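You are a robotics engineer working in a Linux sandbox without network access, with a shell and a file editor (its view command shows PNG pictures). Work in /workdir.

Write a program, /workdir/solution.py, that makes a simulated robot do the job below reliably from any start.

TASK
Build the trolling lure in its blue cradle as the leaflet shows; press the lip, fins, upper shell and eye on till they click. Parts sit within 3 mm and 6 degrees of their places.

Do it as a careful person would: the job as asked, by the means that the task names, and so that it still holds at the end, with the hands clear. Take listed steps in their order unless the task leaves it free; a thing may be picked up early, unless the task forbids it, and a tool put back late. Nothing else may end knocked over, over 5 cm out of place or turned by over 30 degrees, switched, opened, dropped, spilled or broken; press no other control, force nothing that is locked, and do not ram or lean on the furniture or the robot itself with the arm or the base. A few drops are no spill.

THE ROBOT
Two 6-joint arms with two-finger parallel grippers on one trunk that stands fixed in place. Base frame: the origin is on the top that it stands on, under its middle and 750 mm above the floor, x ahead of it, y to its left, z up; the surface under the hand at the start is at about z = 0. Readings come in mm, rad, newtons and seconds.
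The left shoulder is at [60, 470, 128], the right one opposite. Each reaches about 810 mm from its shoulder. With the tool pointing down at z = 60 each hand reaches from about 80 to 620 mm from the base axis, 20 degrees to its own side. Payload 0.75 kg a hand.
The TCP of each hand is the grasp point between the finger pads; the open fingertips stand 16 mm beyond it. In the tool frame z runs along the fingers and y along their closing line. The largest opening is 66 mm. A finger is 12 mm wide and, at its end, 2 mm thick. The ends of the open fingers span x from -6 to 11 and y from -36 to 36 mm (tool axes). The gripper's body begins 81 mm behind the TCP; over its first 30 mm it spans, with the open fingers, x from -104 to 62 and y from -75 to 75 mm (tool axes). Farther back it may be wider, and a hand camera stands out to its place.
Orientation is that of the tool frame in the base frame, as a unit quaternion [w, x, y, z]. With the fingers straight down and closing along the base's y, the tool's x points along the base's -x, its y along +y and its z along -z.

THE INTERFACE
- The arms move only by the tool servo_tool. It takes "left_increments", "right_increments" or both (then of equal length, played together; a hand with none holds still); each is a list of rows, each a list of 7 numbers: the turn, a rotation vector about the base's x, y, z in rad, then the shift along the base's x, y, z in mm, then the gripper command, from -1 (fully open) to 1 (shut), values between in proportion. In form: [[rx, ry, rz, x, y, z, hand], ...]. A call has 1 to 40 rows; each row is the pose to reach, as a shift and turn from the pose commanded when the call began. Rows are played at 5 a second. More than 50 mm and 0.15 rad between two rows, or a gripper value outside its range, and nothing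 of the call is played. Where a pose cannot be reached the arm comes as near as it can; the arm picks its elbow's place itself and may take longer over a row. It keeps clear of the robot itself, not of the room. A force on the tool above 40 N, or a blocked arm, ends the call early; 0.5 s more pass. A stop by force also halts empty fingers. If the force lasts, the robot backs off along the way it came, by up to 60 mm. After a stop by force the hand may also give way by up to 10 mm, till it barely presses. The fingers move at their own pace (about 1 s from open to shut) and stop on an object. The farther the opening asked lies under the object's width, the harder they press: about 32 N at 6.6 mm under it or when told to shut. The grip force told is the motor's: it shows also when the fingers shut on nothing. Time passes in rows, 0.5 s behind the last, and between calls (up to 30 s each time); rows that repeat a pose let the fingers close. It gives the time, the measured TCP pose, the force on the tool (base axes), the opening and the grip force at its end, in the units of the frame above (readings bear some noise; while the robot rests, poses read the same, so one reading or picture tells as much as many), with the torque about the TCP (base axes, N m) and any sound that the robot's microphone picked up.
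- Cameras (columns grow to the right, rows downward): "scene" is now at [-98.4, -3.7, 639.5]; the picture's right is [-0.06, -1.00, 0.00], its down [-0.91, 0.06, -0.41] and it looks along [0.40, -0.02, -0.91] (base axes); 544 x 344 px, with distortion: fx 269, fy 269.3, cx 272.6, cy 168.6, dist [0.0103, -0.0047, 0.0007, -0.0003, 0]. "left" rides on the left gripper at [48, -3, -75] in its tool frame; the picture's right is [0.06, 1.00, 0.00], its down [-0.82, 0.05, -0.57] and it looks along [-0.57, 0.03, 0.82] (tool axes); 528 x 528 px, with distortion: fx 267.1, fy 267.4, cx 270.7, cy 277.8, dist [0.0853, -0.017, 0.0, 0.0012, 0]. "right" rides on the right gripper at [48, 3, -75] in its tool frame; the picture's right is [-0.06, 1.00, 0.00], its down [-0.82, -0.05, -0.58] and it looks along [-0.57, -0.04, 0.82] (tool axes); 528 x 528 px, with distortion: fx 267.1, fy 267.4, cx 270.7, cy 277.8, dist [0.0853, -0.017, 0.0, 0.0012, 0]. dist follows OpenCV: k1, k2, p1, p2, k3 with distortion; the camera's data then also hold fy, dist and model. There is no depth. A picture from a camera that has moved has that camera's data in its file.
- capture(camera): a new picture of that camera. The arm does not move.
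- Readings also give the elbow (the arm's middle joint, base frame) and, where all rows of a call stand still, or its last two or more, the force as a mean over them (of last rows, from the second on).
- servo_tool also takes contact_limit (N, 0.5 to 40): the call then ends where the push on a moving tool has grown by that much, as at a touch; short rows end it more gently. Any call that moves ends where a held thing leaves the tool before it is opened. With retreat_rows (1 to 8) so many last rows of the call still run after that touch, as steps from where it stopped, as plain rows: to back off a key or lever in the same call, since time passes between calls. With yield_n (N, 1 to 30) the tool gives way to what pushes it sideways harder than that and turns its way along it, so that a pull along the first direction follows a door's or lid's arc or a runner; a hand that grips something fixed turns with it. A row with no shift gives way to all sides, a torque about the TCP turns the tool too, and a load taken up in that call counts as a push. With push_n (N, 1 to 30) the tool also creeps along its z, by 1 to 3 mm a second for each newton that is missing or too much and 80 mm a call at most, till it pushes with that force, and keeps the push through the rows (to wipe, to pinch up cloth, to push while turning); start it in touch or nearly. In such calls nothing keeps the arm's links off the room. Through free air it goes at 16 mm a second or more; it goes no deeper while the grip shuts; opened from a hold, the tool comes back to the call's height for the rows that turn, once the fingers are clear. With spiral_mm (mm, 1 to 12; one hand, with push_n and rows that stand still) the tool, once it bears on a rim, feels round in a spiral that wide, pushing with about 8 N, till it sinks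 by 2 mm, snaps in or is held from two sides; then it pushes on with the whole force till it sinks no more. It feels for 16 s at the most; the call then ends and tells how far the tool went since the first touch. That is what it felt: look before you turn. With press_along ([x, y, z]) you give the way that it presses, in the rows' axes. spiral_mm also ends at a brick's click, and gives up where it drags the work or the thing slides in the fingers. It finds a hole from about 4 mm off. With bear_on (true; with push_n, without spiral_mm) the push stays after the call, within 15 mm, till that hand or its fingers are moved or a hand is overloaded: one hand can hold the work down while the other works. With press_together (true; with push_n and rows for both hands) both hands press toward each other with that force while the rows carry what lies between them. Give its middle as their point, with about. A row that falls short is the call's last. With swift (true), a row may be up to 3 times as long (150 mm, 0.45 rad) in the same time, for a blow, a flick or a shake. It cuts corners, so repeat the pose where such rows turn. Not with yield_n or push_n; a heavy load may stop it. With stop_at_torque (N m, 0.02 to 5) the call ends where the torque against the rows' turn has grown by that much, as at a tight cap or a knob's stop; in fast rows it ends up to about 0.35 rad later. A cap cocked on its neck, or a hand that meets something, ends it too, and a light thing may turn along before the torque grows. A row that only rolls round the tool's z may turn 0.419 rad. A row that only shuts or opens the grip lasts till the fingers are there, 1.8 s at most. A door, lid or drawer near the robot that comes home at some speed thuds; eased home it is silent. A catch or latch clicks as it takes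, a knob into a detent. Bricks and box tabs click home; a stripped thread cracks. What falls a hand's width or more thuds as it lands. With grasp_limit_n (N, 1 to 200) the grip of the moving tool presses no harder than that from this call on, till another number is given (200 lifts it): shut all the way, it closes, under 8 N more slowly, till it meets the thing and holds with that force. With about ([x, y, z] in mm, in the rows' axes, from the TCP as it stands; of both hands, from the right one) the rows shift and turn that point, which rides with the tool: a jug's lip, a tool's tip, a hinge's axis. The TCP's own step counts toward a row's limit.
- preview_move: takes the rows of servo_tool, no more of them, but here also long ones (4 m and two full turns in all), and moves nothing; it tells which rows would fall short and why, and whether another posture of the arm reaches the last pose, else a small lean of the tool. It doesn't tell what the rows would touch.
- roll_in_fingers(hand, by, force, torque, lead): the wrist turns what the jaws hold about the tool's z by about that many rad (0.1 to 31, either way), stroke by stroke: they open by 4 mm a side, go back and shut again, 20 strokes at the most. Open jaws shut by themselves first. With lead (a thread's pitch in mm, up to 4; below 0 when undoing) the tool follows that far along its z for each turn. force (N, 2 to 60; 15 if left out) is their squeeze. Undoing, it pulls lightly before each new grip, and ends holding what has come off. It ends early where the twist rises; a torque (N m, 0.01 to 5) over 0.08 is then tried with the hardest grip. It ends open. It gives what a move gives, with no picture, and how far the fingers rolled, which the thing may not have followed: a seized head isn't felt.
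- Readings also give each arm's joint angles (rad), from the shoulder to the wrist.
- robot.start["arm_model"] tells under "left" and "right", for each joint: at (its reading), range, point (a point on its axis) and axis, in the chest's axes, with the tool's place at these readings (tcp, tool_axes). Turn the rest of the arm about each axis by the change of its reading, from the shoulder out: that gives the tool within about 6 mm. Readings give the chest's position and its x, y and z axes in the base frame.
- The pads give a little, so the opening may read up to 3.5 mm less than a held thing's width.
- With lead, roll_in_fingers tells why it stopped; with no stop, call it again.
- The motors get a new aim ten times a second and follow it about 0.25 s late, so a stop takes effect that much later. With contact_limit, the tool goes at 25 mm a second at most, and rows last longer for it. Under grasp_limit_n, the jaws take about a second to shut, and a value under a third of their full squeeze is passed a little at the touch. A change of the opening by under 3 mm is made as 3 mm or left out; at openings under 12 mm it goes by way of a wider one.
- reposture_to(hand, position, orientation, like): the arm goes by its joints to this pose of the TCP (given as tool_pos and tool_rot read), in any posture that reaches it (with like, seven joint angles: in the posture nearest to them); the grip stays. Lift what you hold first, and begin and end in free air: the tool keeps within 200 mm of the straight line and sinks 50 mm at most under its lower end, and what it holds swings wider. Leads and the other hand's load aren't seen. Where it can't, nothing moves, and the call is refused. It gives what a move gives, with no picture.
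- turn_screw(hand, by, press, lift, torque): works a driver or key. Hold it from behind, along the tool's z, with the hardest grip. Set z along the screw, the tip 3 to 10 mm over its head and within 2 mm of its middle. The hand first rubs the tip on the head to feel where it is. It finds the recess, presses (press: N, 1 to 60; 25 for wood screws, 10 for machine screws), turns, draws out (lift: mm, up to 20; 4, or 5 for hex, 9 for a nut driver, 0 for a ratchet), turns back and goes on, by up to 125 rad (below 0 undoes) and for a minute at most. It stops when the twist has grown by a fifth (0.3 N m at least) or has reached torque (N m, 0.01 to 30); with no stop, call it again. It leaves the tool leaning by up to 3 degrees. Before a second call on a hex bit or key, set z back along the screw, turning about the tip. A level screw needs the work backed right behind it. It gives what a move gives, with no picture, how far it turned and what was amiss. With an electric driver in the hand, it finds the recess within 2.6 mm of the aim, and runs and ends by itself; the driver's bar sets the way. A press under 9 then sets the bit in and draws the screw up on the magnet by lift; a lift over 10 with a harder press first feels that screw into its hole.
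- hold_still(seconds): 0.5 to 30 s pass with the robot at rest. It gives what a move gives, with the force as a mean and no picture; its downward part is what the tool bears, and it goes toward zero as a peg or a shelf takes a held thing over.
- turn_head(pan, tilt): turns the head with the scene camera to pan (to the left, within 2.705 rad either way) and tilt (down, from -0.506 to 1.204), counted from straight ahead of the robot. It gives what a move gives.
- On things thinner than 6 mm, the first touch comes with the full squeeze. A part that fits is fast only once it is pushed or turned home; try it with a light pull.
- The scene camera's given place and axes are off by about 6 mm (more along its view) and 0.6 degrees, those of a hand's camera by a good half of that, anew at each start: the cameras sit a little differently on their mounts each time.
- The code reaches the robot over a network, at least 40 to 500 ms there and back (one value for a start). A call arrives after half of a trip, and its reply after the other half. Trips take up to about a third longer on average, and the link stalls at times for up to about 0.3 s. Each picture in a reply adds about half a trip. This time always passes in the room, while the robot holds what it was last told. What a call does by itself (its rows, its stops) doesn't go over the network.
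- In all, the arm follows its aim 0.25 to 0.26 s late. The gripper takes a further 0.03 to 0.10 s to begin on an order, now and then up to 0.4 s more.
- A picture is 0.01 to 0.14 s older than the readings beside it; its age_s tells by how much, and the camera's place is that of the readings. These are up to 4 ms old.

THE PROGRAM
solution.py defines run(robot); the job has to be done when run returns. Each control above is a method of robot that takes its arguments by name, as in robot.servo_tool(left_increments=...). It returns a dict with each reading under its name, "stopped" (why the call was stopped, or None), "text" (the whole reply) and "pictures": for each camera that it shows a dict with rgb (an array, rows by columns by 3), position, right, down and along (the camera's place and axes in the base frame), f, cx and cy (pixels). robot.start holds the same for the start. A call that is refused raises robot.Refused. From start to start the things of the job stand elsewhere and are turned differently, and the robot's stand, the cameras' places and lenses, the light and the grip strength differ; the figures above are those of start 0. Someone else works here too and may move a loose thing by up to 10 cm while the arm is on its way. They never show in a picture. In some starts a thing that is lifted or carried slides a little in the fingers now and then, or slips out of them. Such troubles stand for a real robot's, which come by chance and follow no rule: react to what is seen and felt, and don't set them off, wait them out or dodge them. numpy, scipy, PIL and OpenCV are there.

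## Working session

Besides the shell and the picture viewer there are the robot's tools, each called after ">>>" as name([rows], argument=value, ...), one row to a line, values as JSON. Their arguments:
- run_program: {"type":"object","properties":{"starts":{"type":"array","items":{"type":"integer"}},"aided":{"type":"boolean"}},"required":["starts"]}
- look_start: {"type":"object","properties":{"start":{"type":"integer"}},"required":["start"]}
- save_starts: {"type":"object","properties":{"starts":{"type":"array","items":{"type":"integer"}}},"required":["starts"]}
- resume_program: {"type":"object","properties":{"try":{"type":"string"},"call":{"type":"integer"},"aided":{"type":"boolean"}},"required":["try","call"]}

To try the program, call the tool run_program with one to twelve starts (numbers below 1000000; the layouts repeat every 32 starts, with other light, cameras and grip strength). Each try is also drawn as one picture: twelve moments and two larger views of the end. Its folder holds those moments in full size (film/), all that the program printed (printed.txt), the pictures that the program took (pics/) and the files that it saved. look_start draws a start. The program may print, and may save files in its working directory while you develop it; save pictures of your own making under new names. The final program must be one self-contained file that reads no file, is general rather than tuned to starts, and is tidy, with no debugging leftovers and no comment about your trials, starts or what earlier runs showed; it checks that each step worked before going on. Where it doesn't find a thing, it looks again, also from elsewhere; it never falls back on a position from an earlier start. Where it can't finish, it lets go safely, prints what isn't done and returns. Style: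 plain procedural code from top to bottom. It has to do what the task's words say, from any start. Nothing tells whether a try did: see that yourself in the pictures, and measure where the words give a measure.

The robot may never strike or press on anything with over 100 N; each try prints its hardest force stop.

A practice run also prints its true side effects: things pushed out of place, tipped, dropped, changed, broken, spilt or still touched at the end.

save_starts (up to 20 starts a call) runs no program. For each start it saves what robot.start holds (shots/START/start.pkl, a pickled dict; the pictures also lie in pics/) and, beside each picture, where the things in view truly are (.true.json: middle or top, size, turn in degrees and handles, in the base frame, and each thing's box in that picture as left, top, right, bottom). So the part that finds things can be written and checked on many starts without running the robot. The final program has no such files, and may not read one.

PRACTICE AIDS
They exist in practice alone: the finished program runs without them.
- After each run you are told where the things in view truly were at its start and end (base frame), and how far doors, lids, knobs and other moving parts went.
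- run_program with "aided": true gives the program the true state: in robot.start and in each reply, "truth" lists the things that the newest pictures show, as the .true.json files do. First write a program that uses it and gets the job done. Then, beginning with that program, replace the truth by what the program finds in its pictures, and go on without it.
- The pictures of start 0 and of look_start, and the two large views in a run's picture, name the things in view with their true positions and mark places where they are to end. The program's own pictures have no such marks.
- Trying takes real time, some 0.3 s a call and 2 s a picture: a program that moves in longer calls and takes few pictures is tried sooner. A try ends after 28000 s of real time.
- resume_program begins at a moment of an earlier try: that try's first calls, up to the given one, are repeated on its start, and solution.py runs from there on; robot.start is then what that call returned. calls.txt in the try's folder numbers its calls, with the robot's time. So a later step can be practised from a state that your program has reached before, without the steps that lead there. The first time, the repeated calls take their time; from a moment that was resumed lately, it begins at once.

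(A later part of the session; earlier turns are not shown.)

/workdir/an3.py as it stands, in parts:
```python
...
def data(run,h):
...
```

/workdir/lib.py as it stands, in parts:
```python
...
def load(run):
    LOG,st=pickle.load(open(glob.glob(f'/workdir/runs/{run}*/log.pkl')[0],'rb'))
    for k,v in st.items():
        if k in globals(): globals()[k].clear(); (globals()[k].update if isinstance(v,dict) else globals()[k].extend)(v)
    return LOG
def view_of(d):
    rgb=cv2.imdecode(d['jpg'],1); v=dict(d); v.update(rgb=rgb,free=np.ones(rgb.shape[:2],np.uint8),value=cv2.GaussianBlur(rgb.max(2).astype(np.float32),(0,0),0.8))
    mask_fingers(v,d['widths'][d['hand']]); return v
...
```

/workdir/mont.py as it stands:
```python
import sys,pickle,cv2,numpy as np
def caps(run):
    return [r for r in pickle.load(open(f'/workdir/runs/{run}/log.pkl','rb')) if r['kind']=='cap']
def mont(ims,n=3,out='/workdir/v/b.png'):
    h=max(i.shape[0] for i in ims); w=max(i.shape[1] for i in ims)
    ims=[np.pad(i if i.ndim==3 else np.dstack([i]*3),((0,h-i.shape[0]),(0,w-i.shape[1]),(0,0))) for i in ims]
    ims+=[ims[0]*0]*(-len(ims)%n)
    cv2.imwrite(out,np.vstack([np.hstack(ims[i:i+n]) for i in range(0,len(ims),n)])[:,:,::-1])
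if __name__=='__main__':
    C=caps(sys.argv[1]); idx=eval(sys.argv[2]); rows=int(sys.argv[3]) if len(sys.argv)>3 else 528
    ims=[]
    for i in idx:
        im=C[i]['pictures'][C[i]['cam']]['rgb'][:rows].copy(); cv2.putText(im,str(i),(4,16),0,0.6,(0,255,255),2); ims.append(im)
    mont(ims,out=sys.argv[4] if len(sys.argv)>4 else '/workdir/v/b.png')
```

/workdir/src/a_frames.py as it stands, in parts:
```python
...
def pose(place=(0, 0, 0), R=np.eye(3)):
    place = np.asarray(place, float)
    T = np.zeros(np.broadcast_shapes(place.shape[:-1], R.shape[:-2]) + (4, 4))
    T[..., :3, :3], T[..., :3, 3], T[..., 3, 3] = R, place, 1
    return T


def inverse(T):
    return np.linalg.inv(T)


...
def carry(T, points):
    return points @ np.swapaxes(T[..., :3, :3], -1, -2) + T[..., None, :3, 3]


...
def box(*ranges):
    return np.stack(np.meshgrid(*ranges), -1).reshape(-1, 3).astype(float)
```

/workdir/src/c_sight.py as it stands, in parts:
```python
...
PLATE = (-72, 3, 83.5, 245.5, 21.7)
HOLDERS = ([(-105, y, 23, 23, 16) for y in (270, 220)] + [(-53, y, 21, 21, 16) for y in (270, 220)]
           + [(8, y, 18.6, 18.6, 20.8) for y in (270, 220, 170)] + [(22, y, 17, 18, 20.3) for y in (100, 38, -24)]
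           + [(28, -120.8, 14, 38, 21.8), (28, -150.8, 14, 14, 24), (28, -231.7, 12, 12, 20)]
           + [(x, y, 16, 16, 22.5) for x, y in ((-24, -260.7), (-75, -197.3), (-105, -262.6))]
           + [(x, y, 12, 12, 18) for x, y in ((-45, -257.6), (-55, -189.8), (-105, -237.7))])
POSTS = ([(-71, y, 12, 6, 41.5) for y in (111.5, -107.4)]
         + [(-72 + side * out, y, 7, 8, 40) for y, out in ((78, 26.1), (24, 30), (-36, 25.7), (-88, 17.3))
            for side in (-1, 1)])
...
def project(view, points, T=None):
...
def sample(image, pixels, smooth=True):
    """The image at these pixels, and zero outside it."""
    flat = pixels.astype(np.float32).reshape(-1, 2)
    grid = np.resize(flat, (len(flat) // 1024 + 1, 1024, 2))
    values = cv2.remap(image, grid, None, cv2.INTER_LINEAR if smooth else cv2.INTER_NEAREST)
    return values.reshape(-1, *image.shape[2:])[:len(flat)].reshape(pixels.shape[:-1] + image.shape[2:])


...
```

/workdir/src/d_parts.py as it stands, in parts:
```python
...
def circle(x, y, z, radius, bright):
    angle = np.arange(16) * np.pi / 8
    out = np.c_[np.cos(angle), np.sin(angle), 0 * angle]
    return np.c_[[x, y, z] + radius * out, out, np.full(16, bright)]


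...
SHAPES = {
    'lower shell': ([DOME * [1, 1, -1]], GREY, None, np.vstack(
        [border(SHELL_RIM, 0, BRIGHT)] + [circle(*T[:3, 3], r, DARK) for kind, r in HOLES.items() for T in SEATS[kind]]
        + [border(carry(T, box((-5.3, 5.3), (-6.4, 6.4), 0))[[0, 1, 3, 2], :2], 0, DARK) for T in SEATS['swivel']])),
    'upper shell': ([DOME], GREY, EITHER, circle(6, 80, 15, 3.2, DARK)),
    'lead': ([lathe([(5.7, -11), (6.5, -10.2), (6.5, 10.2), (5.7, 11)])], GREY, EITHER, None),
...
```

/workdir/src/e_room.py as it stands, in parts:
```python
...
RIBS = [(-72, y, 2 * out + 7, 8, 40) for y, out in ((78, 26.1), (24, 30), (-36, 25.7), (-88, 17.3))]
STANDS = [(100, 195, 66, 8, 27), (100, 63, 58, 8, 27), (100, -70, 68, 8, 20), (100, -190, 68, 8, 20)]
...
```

View /workdir/v/b.png

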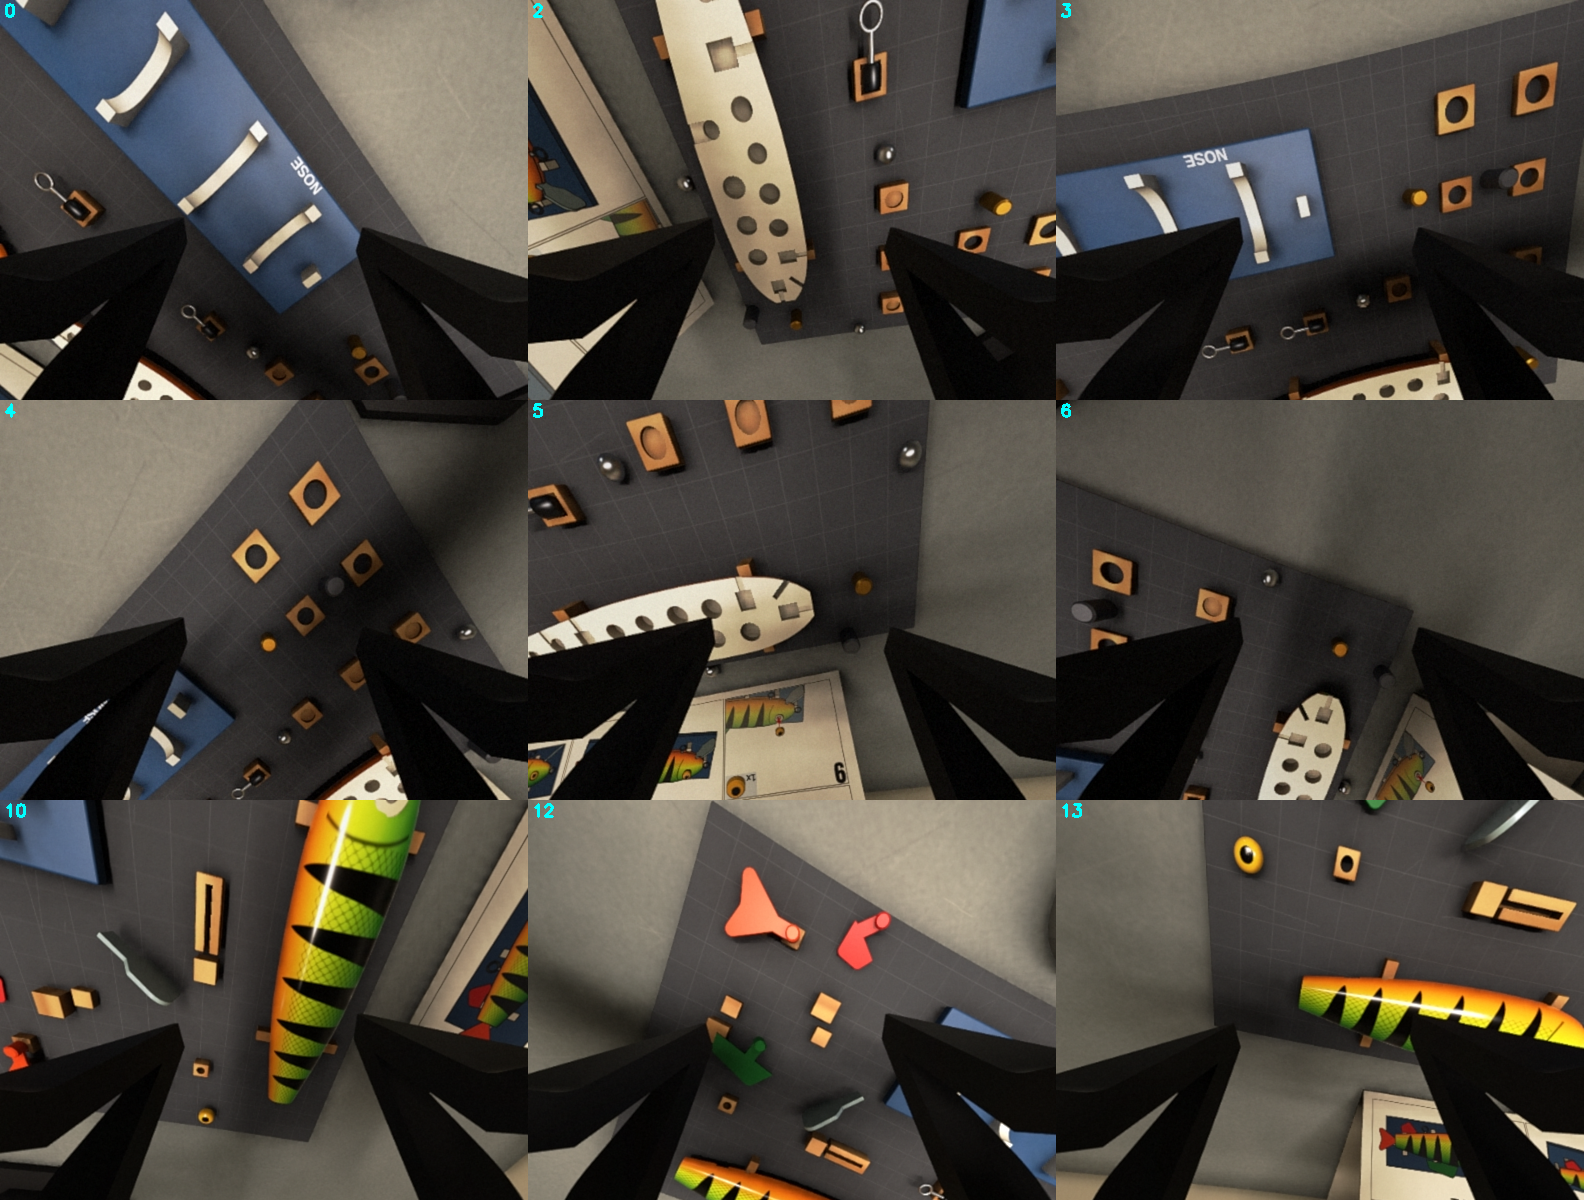

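>>> run_program(starts=[35,36,37,38,41,42,43,44,46,47], aided=true)

```text
start 35: the program ran to its end; ended at 120 s after 67 calls; force stops 0; side effects: none; picture: runs/017_start35/film.png
truly, at the start (base frame, mm): lower lure shell middle [418.0, 129.0, 24.0], turned -90.0 degrees; lead ballast weight middle [239.0, 266.0, 21.0], turned -90.0 degrees; lead ballast weight middle [166.0, 194.0, 11.0], turned 41.0 degrees; brass ballast weight middle [353.0, 268.0, 20.0], turned 116.0 degrees; brass ballast weight middle [194.0, 236.0, 20.0], turned -23.0 degrees; rattle ball middle [326.0, 220.0, 24.0], turned -90.0 degrees; rattle ball middle [349.0, 169.0, 16.0], turned -19.0 degrees; hook swivel middle [340.0, 88.0, 23.0], turned -90.0 degrees; hook swivel middle [340.0, 26.0, 23.0], turned -90.0 degrees; hook swivel middle [340.0, -36.0, 23.0], turned -90.0 degrees; diving lip middle [346.0, -133.0, 31.0], turned -130.0 degrees; tail fin middle [221.0, -272.0, 24.0], turned 144.0 degrees; back fin middle [312.0, -307.0, 14.0], turned 81.0 degrees; belly fin middle [164.0, -141.0, 9.0], turned -128.0 degrees; upper lure shell middle [418.0, -140.0, 30.0], turned -90.0 degrees; lure eye middle [399.0, -277.0, 17.0], turned 70.0 degrees
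truly, at the end (base frame, mm): lower lure shell middle [418.0, 129.0, 24.0], turned -90.0 degrees; lead ballast weight middle [239.0, 266.0, 21.0], turned -90.0 degrees; lead ballast weight middle [166.0, 194.0, 11.0], turned 41.0 degrees; brass ballast weight middle [353.0, 268.0, 20.0], turned 116.0 degrees; brass ballast weight middle [194.0, 236.0, 20.0], turned -23.0 degrees; rattle ball middle [207.0, 152.0, 16.0], turned -69.0 degrees; hook swivel middle [340.0, 88.0, 23.0], turned -90.0 degrees; hook swivel middle [340.0, 26.0, 23.0], turned -90.0 degrees; hook swivel middle [340.0, -36.0, 23.0], turned -90.0 degrees; diving lip middle [346.0, -133.0, 31.0], turned -130.0 degrees; tail fin middle [221.0, -272.0, 24.0], turned 144.0 degrees; back fin middle [312.0, -307.0, 14.0], turned 81.0 degrees; belly fin middle [164.0, -141.0, 9.0], turned -128.0 degrees; upper lure shell middle [418.0, -140.0, 30.0], turned -90.0 degrees; lure eye middle [399.0, -277.0, 17.0], turned 70.0 degrees; paint box middle [399.0, -690.0, 8.0], turned -175.0 degrees
left [0.92 0.81] [0.78 0.77 0.9  0.83 0.73 0.76 0.87 0.88 0.77 0.8  0.82 0.71 0.74 0.7  0.76]
right [0.94 0.78] [0.82 0.75 0.78 0.78 0.74 0.72 0.8  0.7  0.68 0.7  0.83 0.71 0.62 0.64 0.67]
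MARK cal call 67 t 120
calls 67 pics 30 sim t 120 real 125 cpu 5

start 36: the program ran to its end; ended at 127 s after 67 calls; force stops 0; side effects: none; picture: runs/017_start36/film.png
truly, at the start (base frame, mm): lower lure shell middle [318.0, 129.0, 24.0], turned -90.0 degrees; lead ballast weight middle [300.0, 257.0, 21.0], turned 109.0 degrees; lead ballast weight middle [138.0, 299.0, 21.0], turned -150.0 degrees; brass ballast weight middle [197.0, 195.0, 20.0], turned 141.0 degrees; brass ballast weight middle [81.0, 162.0, 20.0], turned -64.0 degrees; rattle ball middle [270.0, 148.0, 16.0], turned -160.0 degrees; rattle ball middle [371.0, -59.0, 6.0], turned -145.0 degrees; hook swivel middle [240.0, 88.0, 23.0], turned -90.0 degrees; hook swivel middle [240.0, 26.0, 23.0], turned -90.0 degrees; hook swivel middle [240.0, -36.0, 23.0], turned -90.0 degrees; diving lip middle [246.0, -133.0, 31.0], turned -130.0 degrees; tail fin middle [137.0, -259.0, 14.0], turned -82.0 degrees; back fin middle [237.0, -316.0, 9.0], turned -174.0 degrees; belly fin middle [66.0, -97.0, 9.0], turned -144.0 degrees; upper lure shell middle [318.0, -140.0, 30.0], turned -90.0 degrees; lure eye middle [308.0, -289.0, 17.0], turned -43.0 degrees
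truly, at the end (base frame, mm): lower lure shell middle [318.0, 129.0, 24.0], turned -90.0 degrees; lead ballast weight middle [300.0, 257.0, 21.0], turned 109.0 degrees; lead ballast weight middle [138.0, 299.0, 21.0], turned -150.0 degrees; brass ballast weight middle [197.0, 195.0, 20.0], turned 141.0 degrees; brass ballast weight middle [81.0, 162.0, 20.0], turned -64.0 degrees; rattle ball middle [203.0, 166.0, 16.0], turned 151.0 degrees; rattle ball middle [270.0, 148.0, 16.0], turned -160.0 degrees; rattle ball middle [371.0, -59.0, 6.0], turned -145.0 degrees; hook swivel middle [240.0, 88.0, 23.0], turned -90.0 degrees; hook swivel middle [240.0, 26.0, 23.0], turned -90.0 degrees; hook swivel middle [240.0, -36.0, 23.0], turned -90.0 degrees; diving lip middle [246.0, -133.0, 31.0], turned -130.0 degrees; tail fin middle [137.0, -259.0, 14.0], turned -82.0 degrees; back fin middle [237.0, -316.0, 9.0], turned -174.0 degrees; belly fin middle [66.0, -97.0, 9.0], turned -144.0 degrees; upper lure shell middle [318.0, -140.0, 30.0], turned -90.0 degrees
left [0.84 0.69] [0.72 0.72 0.7  0.81 0.68 0.67 0.83 0.78 0.63 0.64 0.65 0.67 0.7  0.78 0.79]
right [0.94 0.86] [0.81 0.72 0.77 0.75 0.75 0.68 0.74 0.71 0.63 0.69 0.72 0.68 0.64 0.66 0.62]
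MARK cal call 67 t 126
calls 67 pics 30 sim t 126 real 151 cpu 5

start 37: the program ran to its end; ended at 133 s after 67 calls; force stops 0; side effects: none; picture: runs/017_start37/film.png
truly, at the start (base frame, mm): lower lure shell middle [318.0, 179.0, 24.0], turned -90.0 degrees; lead ballast weight middle [65.0, 103.0, 11.0], turned -116.0 degrees; lead ballast weight middle [117.0, 211.0, 21.0], turned 63.0 degrees; brass ballast weight middle [96.0, 306.0, 20.0], turned 59.0 degrees; brass ballast weight middle [78.0, 24.0, 20.0], turned -99.0 degrees; rattle ball middle [370.0, 277.0, 6.0], turned -43.0 degrees; hook swivel middle [240.0, 138.0, 23.0], turned -90.0 degrees; hook swivel middle [240.0, 76.0, 23.0], turned -90.0 degrees; hook swivel middle [240.0, 14.0, 23.0], turned -90.0 degrees; diving lip middle [246.0, -83.0, 31.0], turned -130.0 degrees; tail fin middle [66.0, -146.0, 10.0], turned 52.0 degrees; back fin middle [191.0, -281.0, 7.0], turned -63.0 degrees; belly fin middle [172.0, -174.0, 14.0], turned 115.0 degrees; upper lure shell middle [318.0, -90.0, 30.0], turned -90.0 degrees; lure eye middle [193.0, -96.0, 17.0], turned -141.0 degrees; lure work board middle [218.0, 50.0, 15.0], turned -90.0 degrees
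truly, at the end (base frame, mm): lower lure shell middle [318.0, 179.0, 24.0], turned -90.0 degrees; lead ballast weight middle [65.0, 103.0, 11.0], turned -116.0 degrees; lead ballast weight middle [117.0, 211.0, 21.0], turned 63.0 degrees; brass ballast weight middle [96.0, 306.0, 20.0], turned 59.0 degrees; brass ballast weight middle [78.0, 24.0, 20.0], turned -99.0 degrees; rattle ball middle [270.0, 334.0, 16.0], turned 9.0 degrees; rattle ball middle [245.0, 232.0, 16.0], turned -5.0 degrees; hook swivel middle [240.0, 138.0, 23.0], turned -90.0 degrees; hook swivel middle [240.0, 76.0, 23.0], turned -90.0 degrees; hook swivel middle [240.0, 14.0, 23.0], turned -90.0 degrees; diving lip middle [246.0, -83.0, 31.0], turned -130.0 degrees; tail fin middle [66.0, -146.0, 10.0], turned 52.0 degrees; back fin middle [191.0, -281.0, 7.0], turned -63.0 degrees; belly fin middle [172.0, -174.0, 14.0], turned 115.0 degrees; upper lure shell middle [318.0, -90.0, 30.0], turned -90.0 degrees; lure eye middle [193.0, -96.0, 17.0], turned -141.0 degrees
left [0.93 0.74] [0.75 0.73 0.83 0.82 0.69 0.7  0.79 0.82 0.7  0.72 0.78 0.65 0.68 0.79 0.81]
right [0.95 0.91] [0.76 0.69 0.78 0.68 0.72 0.68 0.76 0.7  0.62 0.63 0.76 0.7  0.7  0.58 0.56]
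MARK cal call 67 t 132
calls 67 pics 30 sim t 132 real 137 cpu 5

start 38: the program ran to its end; ended at 123 s after 67 calls; force stops 0; side effects: none; picture: runs/017_start38/film.png
truly, at the start (base frame, mm): lower lure shell middle [318.0, 79.0, 24.0], turned -90.0 degrees; lead ballast weight middle [213.0, 236.0, 21.0], turned 3.0 degrees; lead ballast weight middle [182.0, 101.0, 21.0], turned -176.0 degrees; brass ballast weight middle [320.0, 208.0, 20.0], turned -160.0 degrees; rattle ball middle [226.0, 170.0, 24.0], turned -90.0 degrees; rattle ball middle [295.0, -59.0, 16.0], turned 78.0 degrees; hook swivel middle [240.0, 38.0, 23.0], turned -90.0 degrees; hook swivel middle [240.0, -24.0, 23.0], turned -90.0 degrees; hook swivel middle [240.0, -86.0, 23.0], turned -90.0 degrees; diving lip middle [227.0, -227.0, 26.0], turned -15.0 degrees; tail fin middle [152.0, -252.0, 24.0], turned -75.0 degrees; back fin middle [205.0, -380.0, 4.0], turned 170.0 degrees; belly fin middle [76.0, -238.0, 14.0], turned 151.0 degrees; upper lure shell middle [318.0, -190.0, 30.0], turned -90.0 degrees; leaflet middle [476.0, -92.0, 133.0], turned -90.0 degrees; lure work board middle [218.0, -50.0, 15.0], turned -90.0 degrees
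truly, at the end (base frame, mm): lower lure shell middle [318.0, 79.0, 24.0], turned -90.0 degrees; lead ballast weight middle [213.0, 236.0, 21.0], turned 3.0 degrees; lead ballast weight middle [182.0, 101.0, 21.0], turned -176.0 degrees; brass ballast weight middle [320.0, 208.0, 20.0], turned -160.0 degrees; rattle ball middle [226.0, 170.0, 24.0], turned -90.0 degrees; hook swivel middle [240.0, 38.0, 23.0], turned -90.0 degrees; hook swivel middle [240.0, -24.0, 23.0], turned -90.0 degrees; hook swivel middle [240.0, -86.0, 23.0], turned -90.0 degrees; diving lip middle [227.0, -227.0, 26.0], turned -15.0 degrees; tail fin middle [152.0, -252.0, 24.0], turned -75.0 degrees; back fin middle [205.0, -380.0, 4.0], turned 170.0 degrees; belly fin middle [76.0, -238.0, 14.0], turned 151.0 degrees; upper lure shell middle [318.0, -190.0, 30.0], turned -90.0 degrees; lure eye middle [213.0, -303.0, 17.0], turned 45.0 degrees; steel parts dish middle [479.0, 550.0, 21.0], turned 90.0 degrees; leaflet middle [476.0, -92.0, 133.0], turned -90.0 degrees
left [0.91 0.93] [0.86 0.75 0.9  0.8  0.77 0.77 0.75 0.81 0.72 0.74 0.76 0.61 0.82 0.74 0.72]
right [0.91 0.73] [0.82 0.74 0.73 0.83 0.7  0.75 0.74 0.75 0.7  0.71 0.75 0.63 0.7  0.68 0.74]
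MARK cal call 67 t 123
calls 67 pics 30 sim t 123 real 156 cpu 5

start 41: the program ran to its end; ended at 124 s after 67 calls; force stops 0; side effects: none; picture: runs/017_start41/film.png
truly, at the start (base frame, mm): lower lure shell middle [318.0, 179.0, 24.0], turned -90.0 degrees; lead ballast weight middle [129.0, 236.0, 21.0], turned -1.0 degrees; lead ballast weight middle [64.0, 147.0, 11.0], turned 1.0 degrees; brass ballast weight middle [220.0, 370.0, 5.0], turned -1.0 degrees; brass ballast weight middle [133.0, 338.0, 20.0], turned -13.0 degrees; rattle ball middle [320.0, 355.0, 16.0], turned -62.0 degrees; hook swivel middle [240.0, 138.0, 23.0], turned -90.0 degrees; hook swivel middle [240.0, 76.0, 23.0], turned -90.0 degrees; hook swivel middle [240.0, 14.0, 23.0], turned -90.0 degrees; diving lip middle [223.0, -120.0, 26.0], turned 72.0 degrees; tail fin middle [97.0, -223.0, 19.0], turned 79.0 degrees; back fin middle [208.0, -311.0, 4.0], turned -53.0 degrees; belly fin middle [137.0, -126.0, 14.0], turned 51.0 degrees; upper lure shell middle [318.0, -90.0, 30.0], turned -90.0 degrees; lure eye middle [237.0, -206.0, 17.0], turned 94.0 degrees; leaflet middle [491.0, 14.0, 133.0], turned -89.0 degrees
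truly, at the end (base frame, mm): lower lure shell middle [318.0, 179.0, 24.0], turned -90.0 degrees; lead ballast weight middle [129.0, 236.0, 21.0], turned -1.0 degrees; lead ballast weight middle [64.0, 147.0, 11.0], turned 1.0 degrees; brass ballast weight middle [220.0, 370.0, 5.0], turned -1.0 degrees; brass ballast weight middle [133.0, 338.0, 20.0], turned -13.0 degrees; rattle ball middle [320.0, 355.0, 16.0], turned -62.0 degrees; rattle ball middle [226.0, 270.0, 24.0], turned -90.0 degrees; rattle ball middle [206.0, 212.0, 16.0], turned 17.0 degrees; hook swivel middle [240.0, 138.0, 23.0], turned -90.0 degrees; hook swivel middle [240.0, 76.0, 23.0], turned -90.0 degrees; hook swivel middle [240.0, 14.0, 23.0], turned -90.0 degrees; diving lip middle [223.0, -120.0, 26.0], turned 72.0 degrees; tail fin middle [97.0, -223.0, 19.0], turned 79.0 degrees; back fin middle [208.0, -311.0, 4.0], turned -53.0 degrees; belly fin middle [137.0, -126.0, 14.0], turned 51.0 degrees; upper lure shell middle [318.0, -90.0, 30.0], turned -90.0 degrees
left [0.9  0.73] [0.83 0.8  0.88 0.83 0.76 0.75 0.83 0.82 0.77 0.79 0.7  0.63 0.72 0.79 0.78]
right [0.96 0.91] [0.81 0.76 0.8  0.76 0.76 0.78 0.77 0.87 0.76 0.78 0.73 0.66 0.77 0.63 0.63]
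MARK cal call 67 t 124
calls 67 pics 30 sim t 124 real 140 cpu 5

start 42: the program ran to its end; ended at 114 s after 67 calls; force stops 0; side effects: none; picture: runs/017_start42/film.png
truly, at the start (base frame, mm): lower lure shell middle [318.0, 129.0, 24.0], turned -90.0 degrees; lead ballast weight middle [94.0, 231.0, 21.0], turned 30.0 degrees; lead ballast weight middle [138.0, 168.0, 21.0], turned -137.0 degrees; brass ballast weight middle [169.0, 163.0, 20.0], turned 66.0 degrees; brass ballast weight middle [202.0, 207.0, 20.0], turned 147.0 degrees; rattle ball middle [233.0, 329.0, 6.0], turned 76.0 degrees; rattle ball middle [265.0, 164.0, 16.0], turned -72.0 degrees; rattle ball middle [559.0, 186.0, 6.0], turned 81.0 degrees; hook swivel middle [240.0, 88.0, 23.0], turned -90.0 degrees; hook swivel middle [240.0, 26.0, 23.0], turned -90.0 degrees; hook swivel middle [240.0, -36.0, 23.0], turned -90.0 degrees; diving lip middle [212.0, -227.0, 26.0], turned -165.0 degrees; tail fin middle [82.0, -248.0, 16.0], turned 64.0 degrees; back fin middle [259.0, -312.0, 11.0], turned 58.0 degrees; belly fin middle [106.0, -180.0, 14.0], turned 43.0 degrees; upper lure shell middle [318.0, -140.0, 30.0], turned -90.0 degrees
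truly, at the end (base frame, mm): lower lure shell middle [318.0, 129.0, 24.0], turned -90.0 degrees; lead ballast weight middle [94.0, 231.0, 21.0], turned 30.0 degrees; lead ballast weight middle [138.0, 168.0, 21.0], turned -137.0 degrees; brass ballast weight middle [169.0, 163.0, 20.0], turned 66.0 degrees; brass ballast weight middle [202.0, 207.0, 20.0], turned 147.0 degrees; rattle ball middle [233.0, 329.0, 6.0], turned 76.0 degrees; rattle ball middle [265.0, 164.0, 16.0], turned -72.0 degrees; rattle ball middle [559.0, 186.0, 6.0], turned 81.0 degrees; hook swivel middle [240.0, 88.0, 23.0], turned -90.0 degrees; hook swivel middle [240.0, 26.0, 23.0], turned -90.0 degrees; hook swivel middle [240.0, -36.0, 23.0], turned -90.0 degrees; diving lip middle [212.0, -227.0, 26.0], turned -165.0 degrees; tail fin middle [82.0, -248.0, 16.0], turned 64.0 degrees; back fin middle [259.0, -312.0, 11.0], turned 58.0 degrees; belly fin middle [106.0, -180.0, 14.0], turned 43.0 degrees; upper lure shell middle [318.0, -140.0, 30.0], turned -90.0 degrees
left [0.9  0.86] [0.85 0.78 0.9  0.83 0.8  0.76 0.82 0.84 0.75 0.8  0.76 0.71 0.74 0.79 0.79]
right [0.94 0.86] [0.83 0.77 0.8  0.79 0.74 0.76 0.78 0.85 0.75 0.73 0.82 0.72 0.69 0.66 0.7 ]
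MARK cal call 67 t 114
calls 67 pics 30 sim t 114 real 132 cpu 5

start 43: the program ran to its end; ended at 121 s after 67 calls; force stops 0; side effects: none; picture: runs/017_start43/film.png
truly, at the start (base frame, mm): lower lure shell middle [468.0, 29.0, 24.0], turned -90.0 degrees; lead ballast weight middle [455.0, 167.0, 21.0], turned -162.0 degrees; lead ballast weight middle [350.0, 86.0, 21.0], turned -12.0 degrees; brass ballast weight middle [368.0, 227.0, 10.0], turned 32.0 degrees; brass ballast weight middle [375.0, 196.0, 20.0], turned -72.0 degrees; rattle ball middle [376.0, 120.0, 24.0], turned -90.0 degrees; rattle ball middle [395.0, 79.0, 16.0], turned 115.0 degrees; hook swivel middle [390.0, -12.0, 23.0], turned -90.0 degrees; hook swivel middle [390.0, -74.0, 23.0], turned -90.0 degrees; hook swivel middle [390.0, -136.0, 23.0], turned -90.0 degrees; diving lip middle [378.0, -250.0, 26.0], turned -151.0 degrees; tail fin middle [216.0, -275.0, 9.0], turned 78.0 degrees; back fin middle [345.0, -452.0, 4.0], turned -75.0 degrees; belly fin middle [331.0, -311.0, 14.0], turned -42.0 degrees; upper lure shell middle [468.0, -240.0, 30.0], turned -90.0 degrees; lure eye middle [385.0, -371.0, 17.0], turned 50.0 degrees
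truly, at the end (base frame, mm): lower lure shell middle [468.0, 29.0, 24.0], turned -90.0 degrees; lead ballast weight middle [455.0, 167.0, 21.0], turned -162.0 degrees; lead ballast weight middle [350.0, 86.0, 21.0], turned -12.0 degrees; brass ballast weight middle [368.0, 227.0, 10.0], turned 32.0 degrees; brass ballast weight middle [375.0, 196.0, 20.0], turned -72.0 degrees; rattle ball middle [225.0, 90.0, 16.0], turned -53.0 degrees; hook swivel middle [390.0, -136.0, 23.0], turned -90.0 degrees; diving lip middle [378.0, -250.0, 26.0], turned -151.0 degrees; tail fin middle [216.0, -275.0, 9.0], turned 78.0 degrees; back fin middle [345.0, -452.0, 4.0], turned -75.0 degrees; belly fin middle [331.0, -311.0, 14.0], turned -42.0 degrees; upper lure shell middle [468.0, -240.0, 30.0], turned -90.0 degrees; lure eye middle [385.0, -371.0, 17.0], turned 50.0 degrees; lure cradle middle [296.0, -97.0, 26.0], turned -90.0 degrees; lure work board middle [368.0, -100.0, 15.0], turned -90.0 degrees; steel parts dish middle [629.0, 500.0, 21.0], turned 90.0 degrees
left [0.92 0.91] [0.83 0.76 0.9  0.81 0.73 0.83 0.89 0.87 0.72 0.78 0.81 0.46 0.66 0.43 0.67]
right [0.91 0.78] [0.87 0.77 0.88 0.84 0.77 0.75 0.89 0.88 0.74 0.77 0.85 0.85 0.75 0.79 0.8 ]
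MARK cal call 67 t 121
calls 67 pics 30 sim t 121 real 135 cpu 5

start 44: the program ran to its end; ended at 123 s after 67 calls; force stops 0; side effects: none; picture: runs/017_start44/film.png
truly, at the start (base frame, mm): lower lure shell middle [418.0, 79.0, 24.0], turned -90.0 degrees; lead ballast weight middle [322.0, 280.0, 11.0], turned 21.0 degrees; lead ballast weight middle [338.0, 235.0, 21.0], turned -151.0 degrees; brass ballast weight middle [384.0, 211.0, 20.0], turned -16.0 degrees; brass ballast weight middle [294.0, 195.0, 20.0], turned 8.0 degrees; rattle ball middle [234.0, 138.0, 16.0], turned -5.0 degrees; rattle ball middle [368.0, 167.0, 16.0], turned 78.0 degrees; rattle ball middle [370.0, -32.0, 16.0], turned 28.0 degrees; hook swivel middle [340.0, 38.0, 23.0], turned -90.0 degrees; hook swivel middle [340.0, -24.0, 23.0], turned -90.0 degrees; hook swivel middle [340.0, -86.0, 23.0], turned -90.0 degrees; diving lip middle [346.0, -183.0, 31.0], turned -130.0 degrees; tail fin middle [213.0, -307.0, 24.0], turned -90.0 degrees; back fin middle [341.0, -391.0, 4.0], turned 50.0 degrees; belly fin middle [157.0, -145.0, 8.0], turned -95.0 degrees; upper lure shell middle [418.0, -190.0, 30.0], turned -90.0 degrees
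truly, at the end (base frame, mm): lower lure shell middle [418.0, 79.0, 24.0], turned -90.0 degrees; lead ballast weight middle [322.0, 280.0, 11.0], turned 21.0 degrees; lead ballast weight middle [338.0, 235.0, 21.0], turned -151.0 degrees; brass ballast weight middle [384.0, 211.0, 20.0], turned -16.0 degrees; brass ballast weight middle [294.0, 195.0, 20.0], turned 8.0 degrees; rattle ball middle [234.0, 138.0, 16.0], turned -5.0 degrees; hook swivel middle [340.0, -24.0, 23.0], turned -90.0 degrees; hook swivel middle [340.0, -86.0, 23.0], turned -90.0 degrees; diving lip middle [346.0, -183.0, 31.0], turned -130.0 degrees; tail fin middle [213.0, -307.0, 24.0], turned -90.0 degrees; back fin middle [341.0, -391.0, 4.0], turned 50.0 degrees; belly fin middle [157.0, -145.0, 8.0], turned -95.0 degrees; upper lure shell middle [418.0, -190.0, 30.0], turned -90.0 degrees; lure cradle middle [246.0, -47.0, 26.0], turned -90.0 degrees; lure work board middle [318.0, -50.0, 15.0], turned -90.0 degrees; steel parts dish middle [579.0, 550.0, 21.0], turned 90.0 degrees
left [0.89 0.79] [0.81 0.74 0.9  0.78 0.79 0.77 0.83 0.8  0.77 0.75 0.71 0.61 0.76 0.7  0.78]
right [0.89 0.76] [0.82 0.73 0.71 0.76 0.68 0.7  0.75 0.76 0.6  0.66 0.8  0.81 0.62 0.58 0.66]
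MARK cal call 67 t 123
calls 67 pics 30 sim t 123 real 136 cpu 5

start 46: the program ran to its end; ended at 121 s after 67 calls; force stops 0; side effects: none; picture: runs/017_start46/film.png
truly, at the start (base frame, mm): lower lure shell middle [318.0, 129.0, 24.0], turned -90.0 degrees; lead ballast weight middle [99.0, 239.0, 21.0], turned -161.0 degrees; lead ballast weight middle [191.0, 292.0, 21.0], turned 26.0 degrees; brass ballast weight middle [252.0, 284.0, 20.0], turned 167.0 degrees; brass ballast weight middle [283.0, 304.0, 20.0], turned -131.0 degrees; rattle ball middle [293.0, 187.0, 16.0], turned -167.0 degrees; rattle ball middle [268.0, 131.0, 16.0], turned -41.0 degrees; hook swivel middle [240.0, 88.0, 23.0], turned -90.0 degrees; hook swivel middle [240.0, 26.0, 23.0], turned -90.0 degrees; hook swivel middle [240.0, -36.0, 23.0], turned -90.0 degrees; diving lip middle [247.0, -142.0, 26.0], turned 141.0 degrees; tail fin middle [161.0, -263.0, 19.0], turned 178.0 degrees; back fin middle [192.0, -358.0, 4.0], turned -16.0 degrees; belly fin middle [63.0, -172.0, 9.0], turned -139.0 degrees; upper lure shell middle [318.0, -140.0, 30.0], turned -90.0 degrees; lure eye middle [270.0, -333.0, 7.0], turned 124.0 degrees
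truly, at the end (base frame, mm): lower lure shell middle [318.0, 129.0, 24.0], turned -90.0 degrees; lead ballast weight middle [99.0, 239.0, 21.0], turned -161.0 degrees; lead ballast weight middle [191.0, 292.0, 21.0], turned 26.0 degrees; brass ballast weight middle [252.0, 284.0, 20.0], turned 167.0 degrees; brass ballast weight middle [283.0, 304.0, 20.0], turned -131.0 degrees; rattle ball middle [197.0, 180.0, 16.0], turned 134.0 degrees; rattle ball middle [293.0, 187.0, 16.0], turned -167.0 degrees; rattle ball middle [268.0, 131.0, 16.0], turned -41.0 degrees; hook swivel middle [240.0, 88.0, 23.0], turned -90.0 degrees; hook swivel middle [240.0, 26.0, 23.0], turned -90.0 degrees; hook swivel middle [240.0, -36.0, 23.0], turned -90.0 degrees; diving lip middle [247.0, -142.0, 26.0], turned 141.0 degrees; tail fin middle [161.0, -263.0, 19.0], turned 178.0 degrees; back fin middle [192.0, -358.0, 4.0], turned -16.0 degrees; belly fin middle [63.0, -172.0, 9.0], turned -139.0 degrees; upper lure shell middle [318.0, -140.0, 30.0], turned -90.0 degrees
left [0.94 0.9 ] [0.82 0.74 0.89 0.81 0.81 0.75 0.82 0.89 0.77 0.79 0.79 0.71 0.71 0.79 0.78]
right [0.93 0.87] [0.82 0.75 0.81 0.78 0.75 0.75 0.76 0.85 0.71 0.72 0.77 0.67 0.64 0.56 0.54]
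MARK cal call 67 t 121
calls 67 pics 30 sim t 121 real 148 cpu 5

start 47: the program ran to its end; ended at 131 s after 67 calls; force stops 0; side effects: none; picture: runs/017_start47/film.png
truly, at the start (base frame, mm): lower lure shell middle [318.0, 179.0, 24.0], turned -90.0 degrees; lead ballast weight middle [78.0, 272.0, 21.0], turned -22.0 degrees; lead ballast weight middle [81.0, 54.0, 21.0], turned 11.0 degrees; brass ballast weight middle [78.0, 167.0, 20.0], turned 57.0 degrees; rattle ball middle [224.0, 187.0, 16.0], turned -115.0 degrees; hook swivel middle [240.0, 138.0, 23.0], turned -90.0 degrees; hook swivel middle [240.0, 76.0, 23.0], turned -90.0 degrees; hook swivel middle [240.0, 14.0, 23.0], turned -90.0 degrees; diving lip middle [246.0, -83.0, 31.0], turned -130.0 degrees; tail fin middle [152.0, -166.0, 21.0], turned 100.0 degrees; back fin middle [216.0, -298.0, 4.0], turned -69.0 degrees; belly fin middle [48.0, -79.0, 4.0], turned 163.0 degrees; upper lure shell middle [318.0, -90.0, 30.0], turned -90.0 degrees; lure eye middle [305.0, -243.0, 17.0], turned -74.0 degrees; lure work board middle [218.0, 50.0, 15.0], turned -90.0 degrees; leaflet middle [484.0, 56.0, 133.0], turned -92.0 degrees
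truly, at the end (base frame, mm): lower lure shell middle [318.0, 179.0, 24.0], turned -90.0 degrees; lead ballast weight middle [78.0, 272.0, 21.0], turned -22.0 degrees; lead ballast weight middle [81.0, 54.0, 21.0], turned 11.0 degrees; brass ballast weight middle [78.0, 167.0, 20.0], turned 57.0 degrees; rattle ball middle [222.0, 467.0, 6.0], turned 147.0 degrees; rattle ball middle [254.0, 237.0, 16.0], turned 13.0 degrees; rattle ball middle [224.0, 187.0, 16.0], turned -115.0 degrees; hook swivel middle [240.0, 138.0, 23.0], turned -90.0 degrees; hook swivel middle [240.0, 76.0, 23.0], turned -90.0 degrees; hook swivel middle [240.0, 14.0, 23.0], turned -90.0 degrees; diving lip middle [246.0, -83.0, 31.0], turned -130.0 degrees; tail fin middle [152.0, -166.0, 21.0], turned 100.0 degrees; back fin middle [216.0, -298.0, 4.0], turned -69.0 degrees; belly fin middle [48.0, -79.0, 4.0], turned 163.0 degrees; upper lure shell middle [318.0, -90.0, 30.0], turned -90.0 degrees; paint box middle [299.0, -640.0, 8.0], turned -175.0 degrees
left [0.9  0.73] [0.81 0.76 0.87 0.83 0.73 0.74 0.81 0.84 0.73 0.75 0.73 0.62 0.72 0.78 0.78]
right [0.95 0.93] [0.74 0.73 0.75 0.72 0.68 0.7  0.73 0.68 0.63 0.67 0.69 0.67 0.71 0.6  0.54]
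MARK cal call 67 t 131
calls 67 pics 30 sim t 131 real 157 cpu 5
```

```bash
cd /workdir; for d in runs/017*; do stat -c '%y %n' $d/solution.py $d/log.pkl; done | cut -c12-19,36-; du -sh runs; df -h /workdir | tail -1; free -m
```

```text
14:19:29 runs/017_start35/solution.py
14:21:35 runs/017_start35/log.pkl
14:18:08 runs/017_start36/solution.py
14:20:41 runs/017_start36/log.pkl
14:19:27 runs/017_start37/solution.py
14:21:45 runs/017_start37/log.pkl
14:18:07 runs/017_start38/solution.py
14:20:44 runs/017_start38/log.pkl
14:18:45 runs/017_start41/solution.py
14:21:07 runs/017_start41/log.pkl
14:18:49 runs/017_start42/solution.py
14:21:03 runs/017_start42/log.pkl
14:18:52 runs/017_start43/solution.py
14:21:09 runs/017_start43/log.pkl
14:18:48 runs/017_start44/solution.py
14:21:05 runs/017_start44/log.pkl
14:18:12 runs/017_start46/solution.py
14:20:41 runs/017_start46/log.pkl
14:18:08 runs/017_start47/solution.py
14:20:47 runs/017_start47/log.pkl
1.2G	runs
/dev/vda        252G  2.8G   79G   4% /
               total        used        free      shared  buff/cache   available
Mem:            3984         363        3071          13         776        3621
Swap:              0           0           0
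```

```bash
cd /workdir
cat >> lib.py <<'E'
KIND={'lower lure shell':'lower shell','upper lure shell':'upper shell','lead ballast weight':'lead','brass ballast weight':'brass','rattle ball':'ball','hook swivel':'swivel','diving lip':'lip','tail fin':'tail fin','back fin':'back fin','belly fin':'belly fin','lure eye':'eye'}
def survey(s):
    L=load('01[67]_start%d'%s); off=np.array([t for t in L['truth0'] if t['name']=='upper lure shell'][0]['centre'])-[100,-140,30]
    th=[]
    for d in L['views'][::-1]:
        for t in d['truth']:
            c=np.array(t['centre'])-off
            if t['name'] in KIND and not any(k==KIND[t['name']] and (np.linalg.norm(c-p)<4 or k not in('lead','brass','ball','swivel')) for k,p,_ in th): th.append((KIND[t['name']],c,t))
    return [view_of(d) for d in L['views'] if d['tag']!='fingers'],th
E
cat > t5.py <<'E'
from lib import *
def cover(mask,view,points,grow):
    seen=carry(inverse(view['pose']),points)
    if seen[:,2].min()>8:
        hull=cv2.convexHull(np.clip(project(view,points),-3000,3000).round().astype(np.int32))
        cv2.fillConvexPoly(mask,hull,0); cv2.polylines(mask,[hull],True,0,grow)
def block(x,y,l,w,top,bottom=10): return box((x-l/2,x+l/2),(y-w/2,y+w/2),(bottom,top))
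def clutter(view,known):
    log=np.log(cv2.morphologyEx(cv2.GaussianBlur(view['rgb'],(0,0),.7),cv2.MORPH_OPEN,np.ones((3,3))).astype(np.float32)+12)
    log=cv2.GaussianBlur(log,(0,0),.8); 
    fine=log-cv2.GaussianBlur(log,(0,0),2.5)*0
    g=np.sqrt((cv2.Sobel(fine,cv2.CV_32F,1,0)**2+cv2.Sobel(fine,cv2.CV_32F,0,1)**2).mean(2))/8
    free=view['free'].copy()
    for b in HOLDERS+STANDS+RIBS+POSTS: cover(free,view,block(*b),7)
    for (x,y,l,w,top),bottom in ((PLATE,10),((0,0,290,620,10),0)):
        for sx in (-1,1):
            for k in np.arange(-.5,.5,.1):
                cover(free,view,block(x+sx*l/2,y+(k+.05)*w,0,w/10,top,bottom),7); cover(free,view,block(x+(k+.05)*l,y+sx*w/2,l/10,0,top,bottom),7)
    for kind,T in known:
        for p in SHAPES[kind][0]: cover(free,view,carry(T,p),8)
    return np.clip((g-.012)/.03,0,1)*free,free.astype(np.float32)
def clutter_map(views,known):
    xs,ys=np.arange(-230,260,2.),np.arange(-450,470,2.)
    G=np.stack([*np.meshgrid(xs,ys,indexing='ij'),np.zeros((len(xs),len(ys)))],-1)
    G[...,2]=8+10*((abs(G[...,0])<145)&(abs(G[...,1])<310))
    S=W=0
    for v in views:
        e,f=clutter(v,known); uv=project(v,G.reshape(-1,3)).reshape(*G.shape[:2],2)
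        d=G-v['pose'][:3,3]; dist=np.linalg.norm(d,axis=-1)
        w=(np.clip(150/dist,0,1)**2*(d@v['pose'][:3,2]>.5*dist)*(dist<380)).astype(np.float32)
        S=S+cv2.GaussianBlur(sample(e,uv)*w,(0,0),2.2); W=W+cv2.GaussianBlur(sample(f,uv)*w,(0,0),2.2)
    return S/(W+.15),W
if __name__=='__main__':
    ims=[]
    for s in (33,45,42,47):
        V,th=survey(s); t=time.time()
        m,W=clutter_map(V,[('lower shell',pose((100,129,34))),('upper shell',pose((100,-140,20)))]); print(time.time()-t)
        im=np.dstack([np.clip(m*500,0,255)]*2+[np.clip(m*500,0,255)+80*(W<.3)]).clip(0,255).astype(np.uint8); im=cv2.resize(im,None,fx=1.7,fy=1.7)
        for k,c,_ in th: cv2.circle(im,(int((c[1]+450)*.85),int((c[0]+230)*.85)),13,(255,0,0) if k=='lead' else (0,160,0),1)
        ims.append(im)
    mont(ims,2)
E
python3 t5.py
```

```text
0.6689190864562988
0.6300466060638428
0.6971578598022461
0.7301619052886963
```

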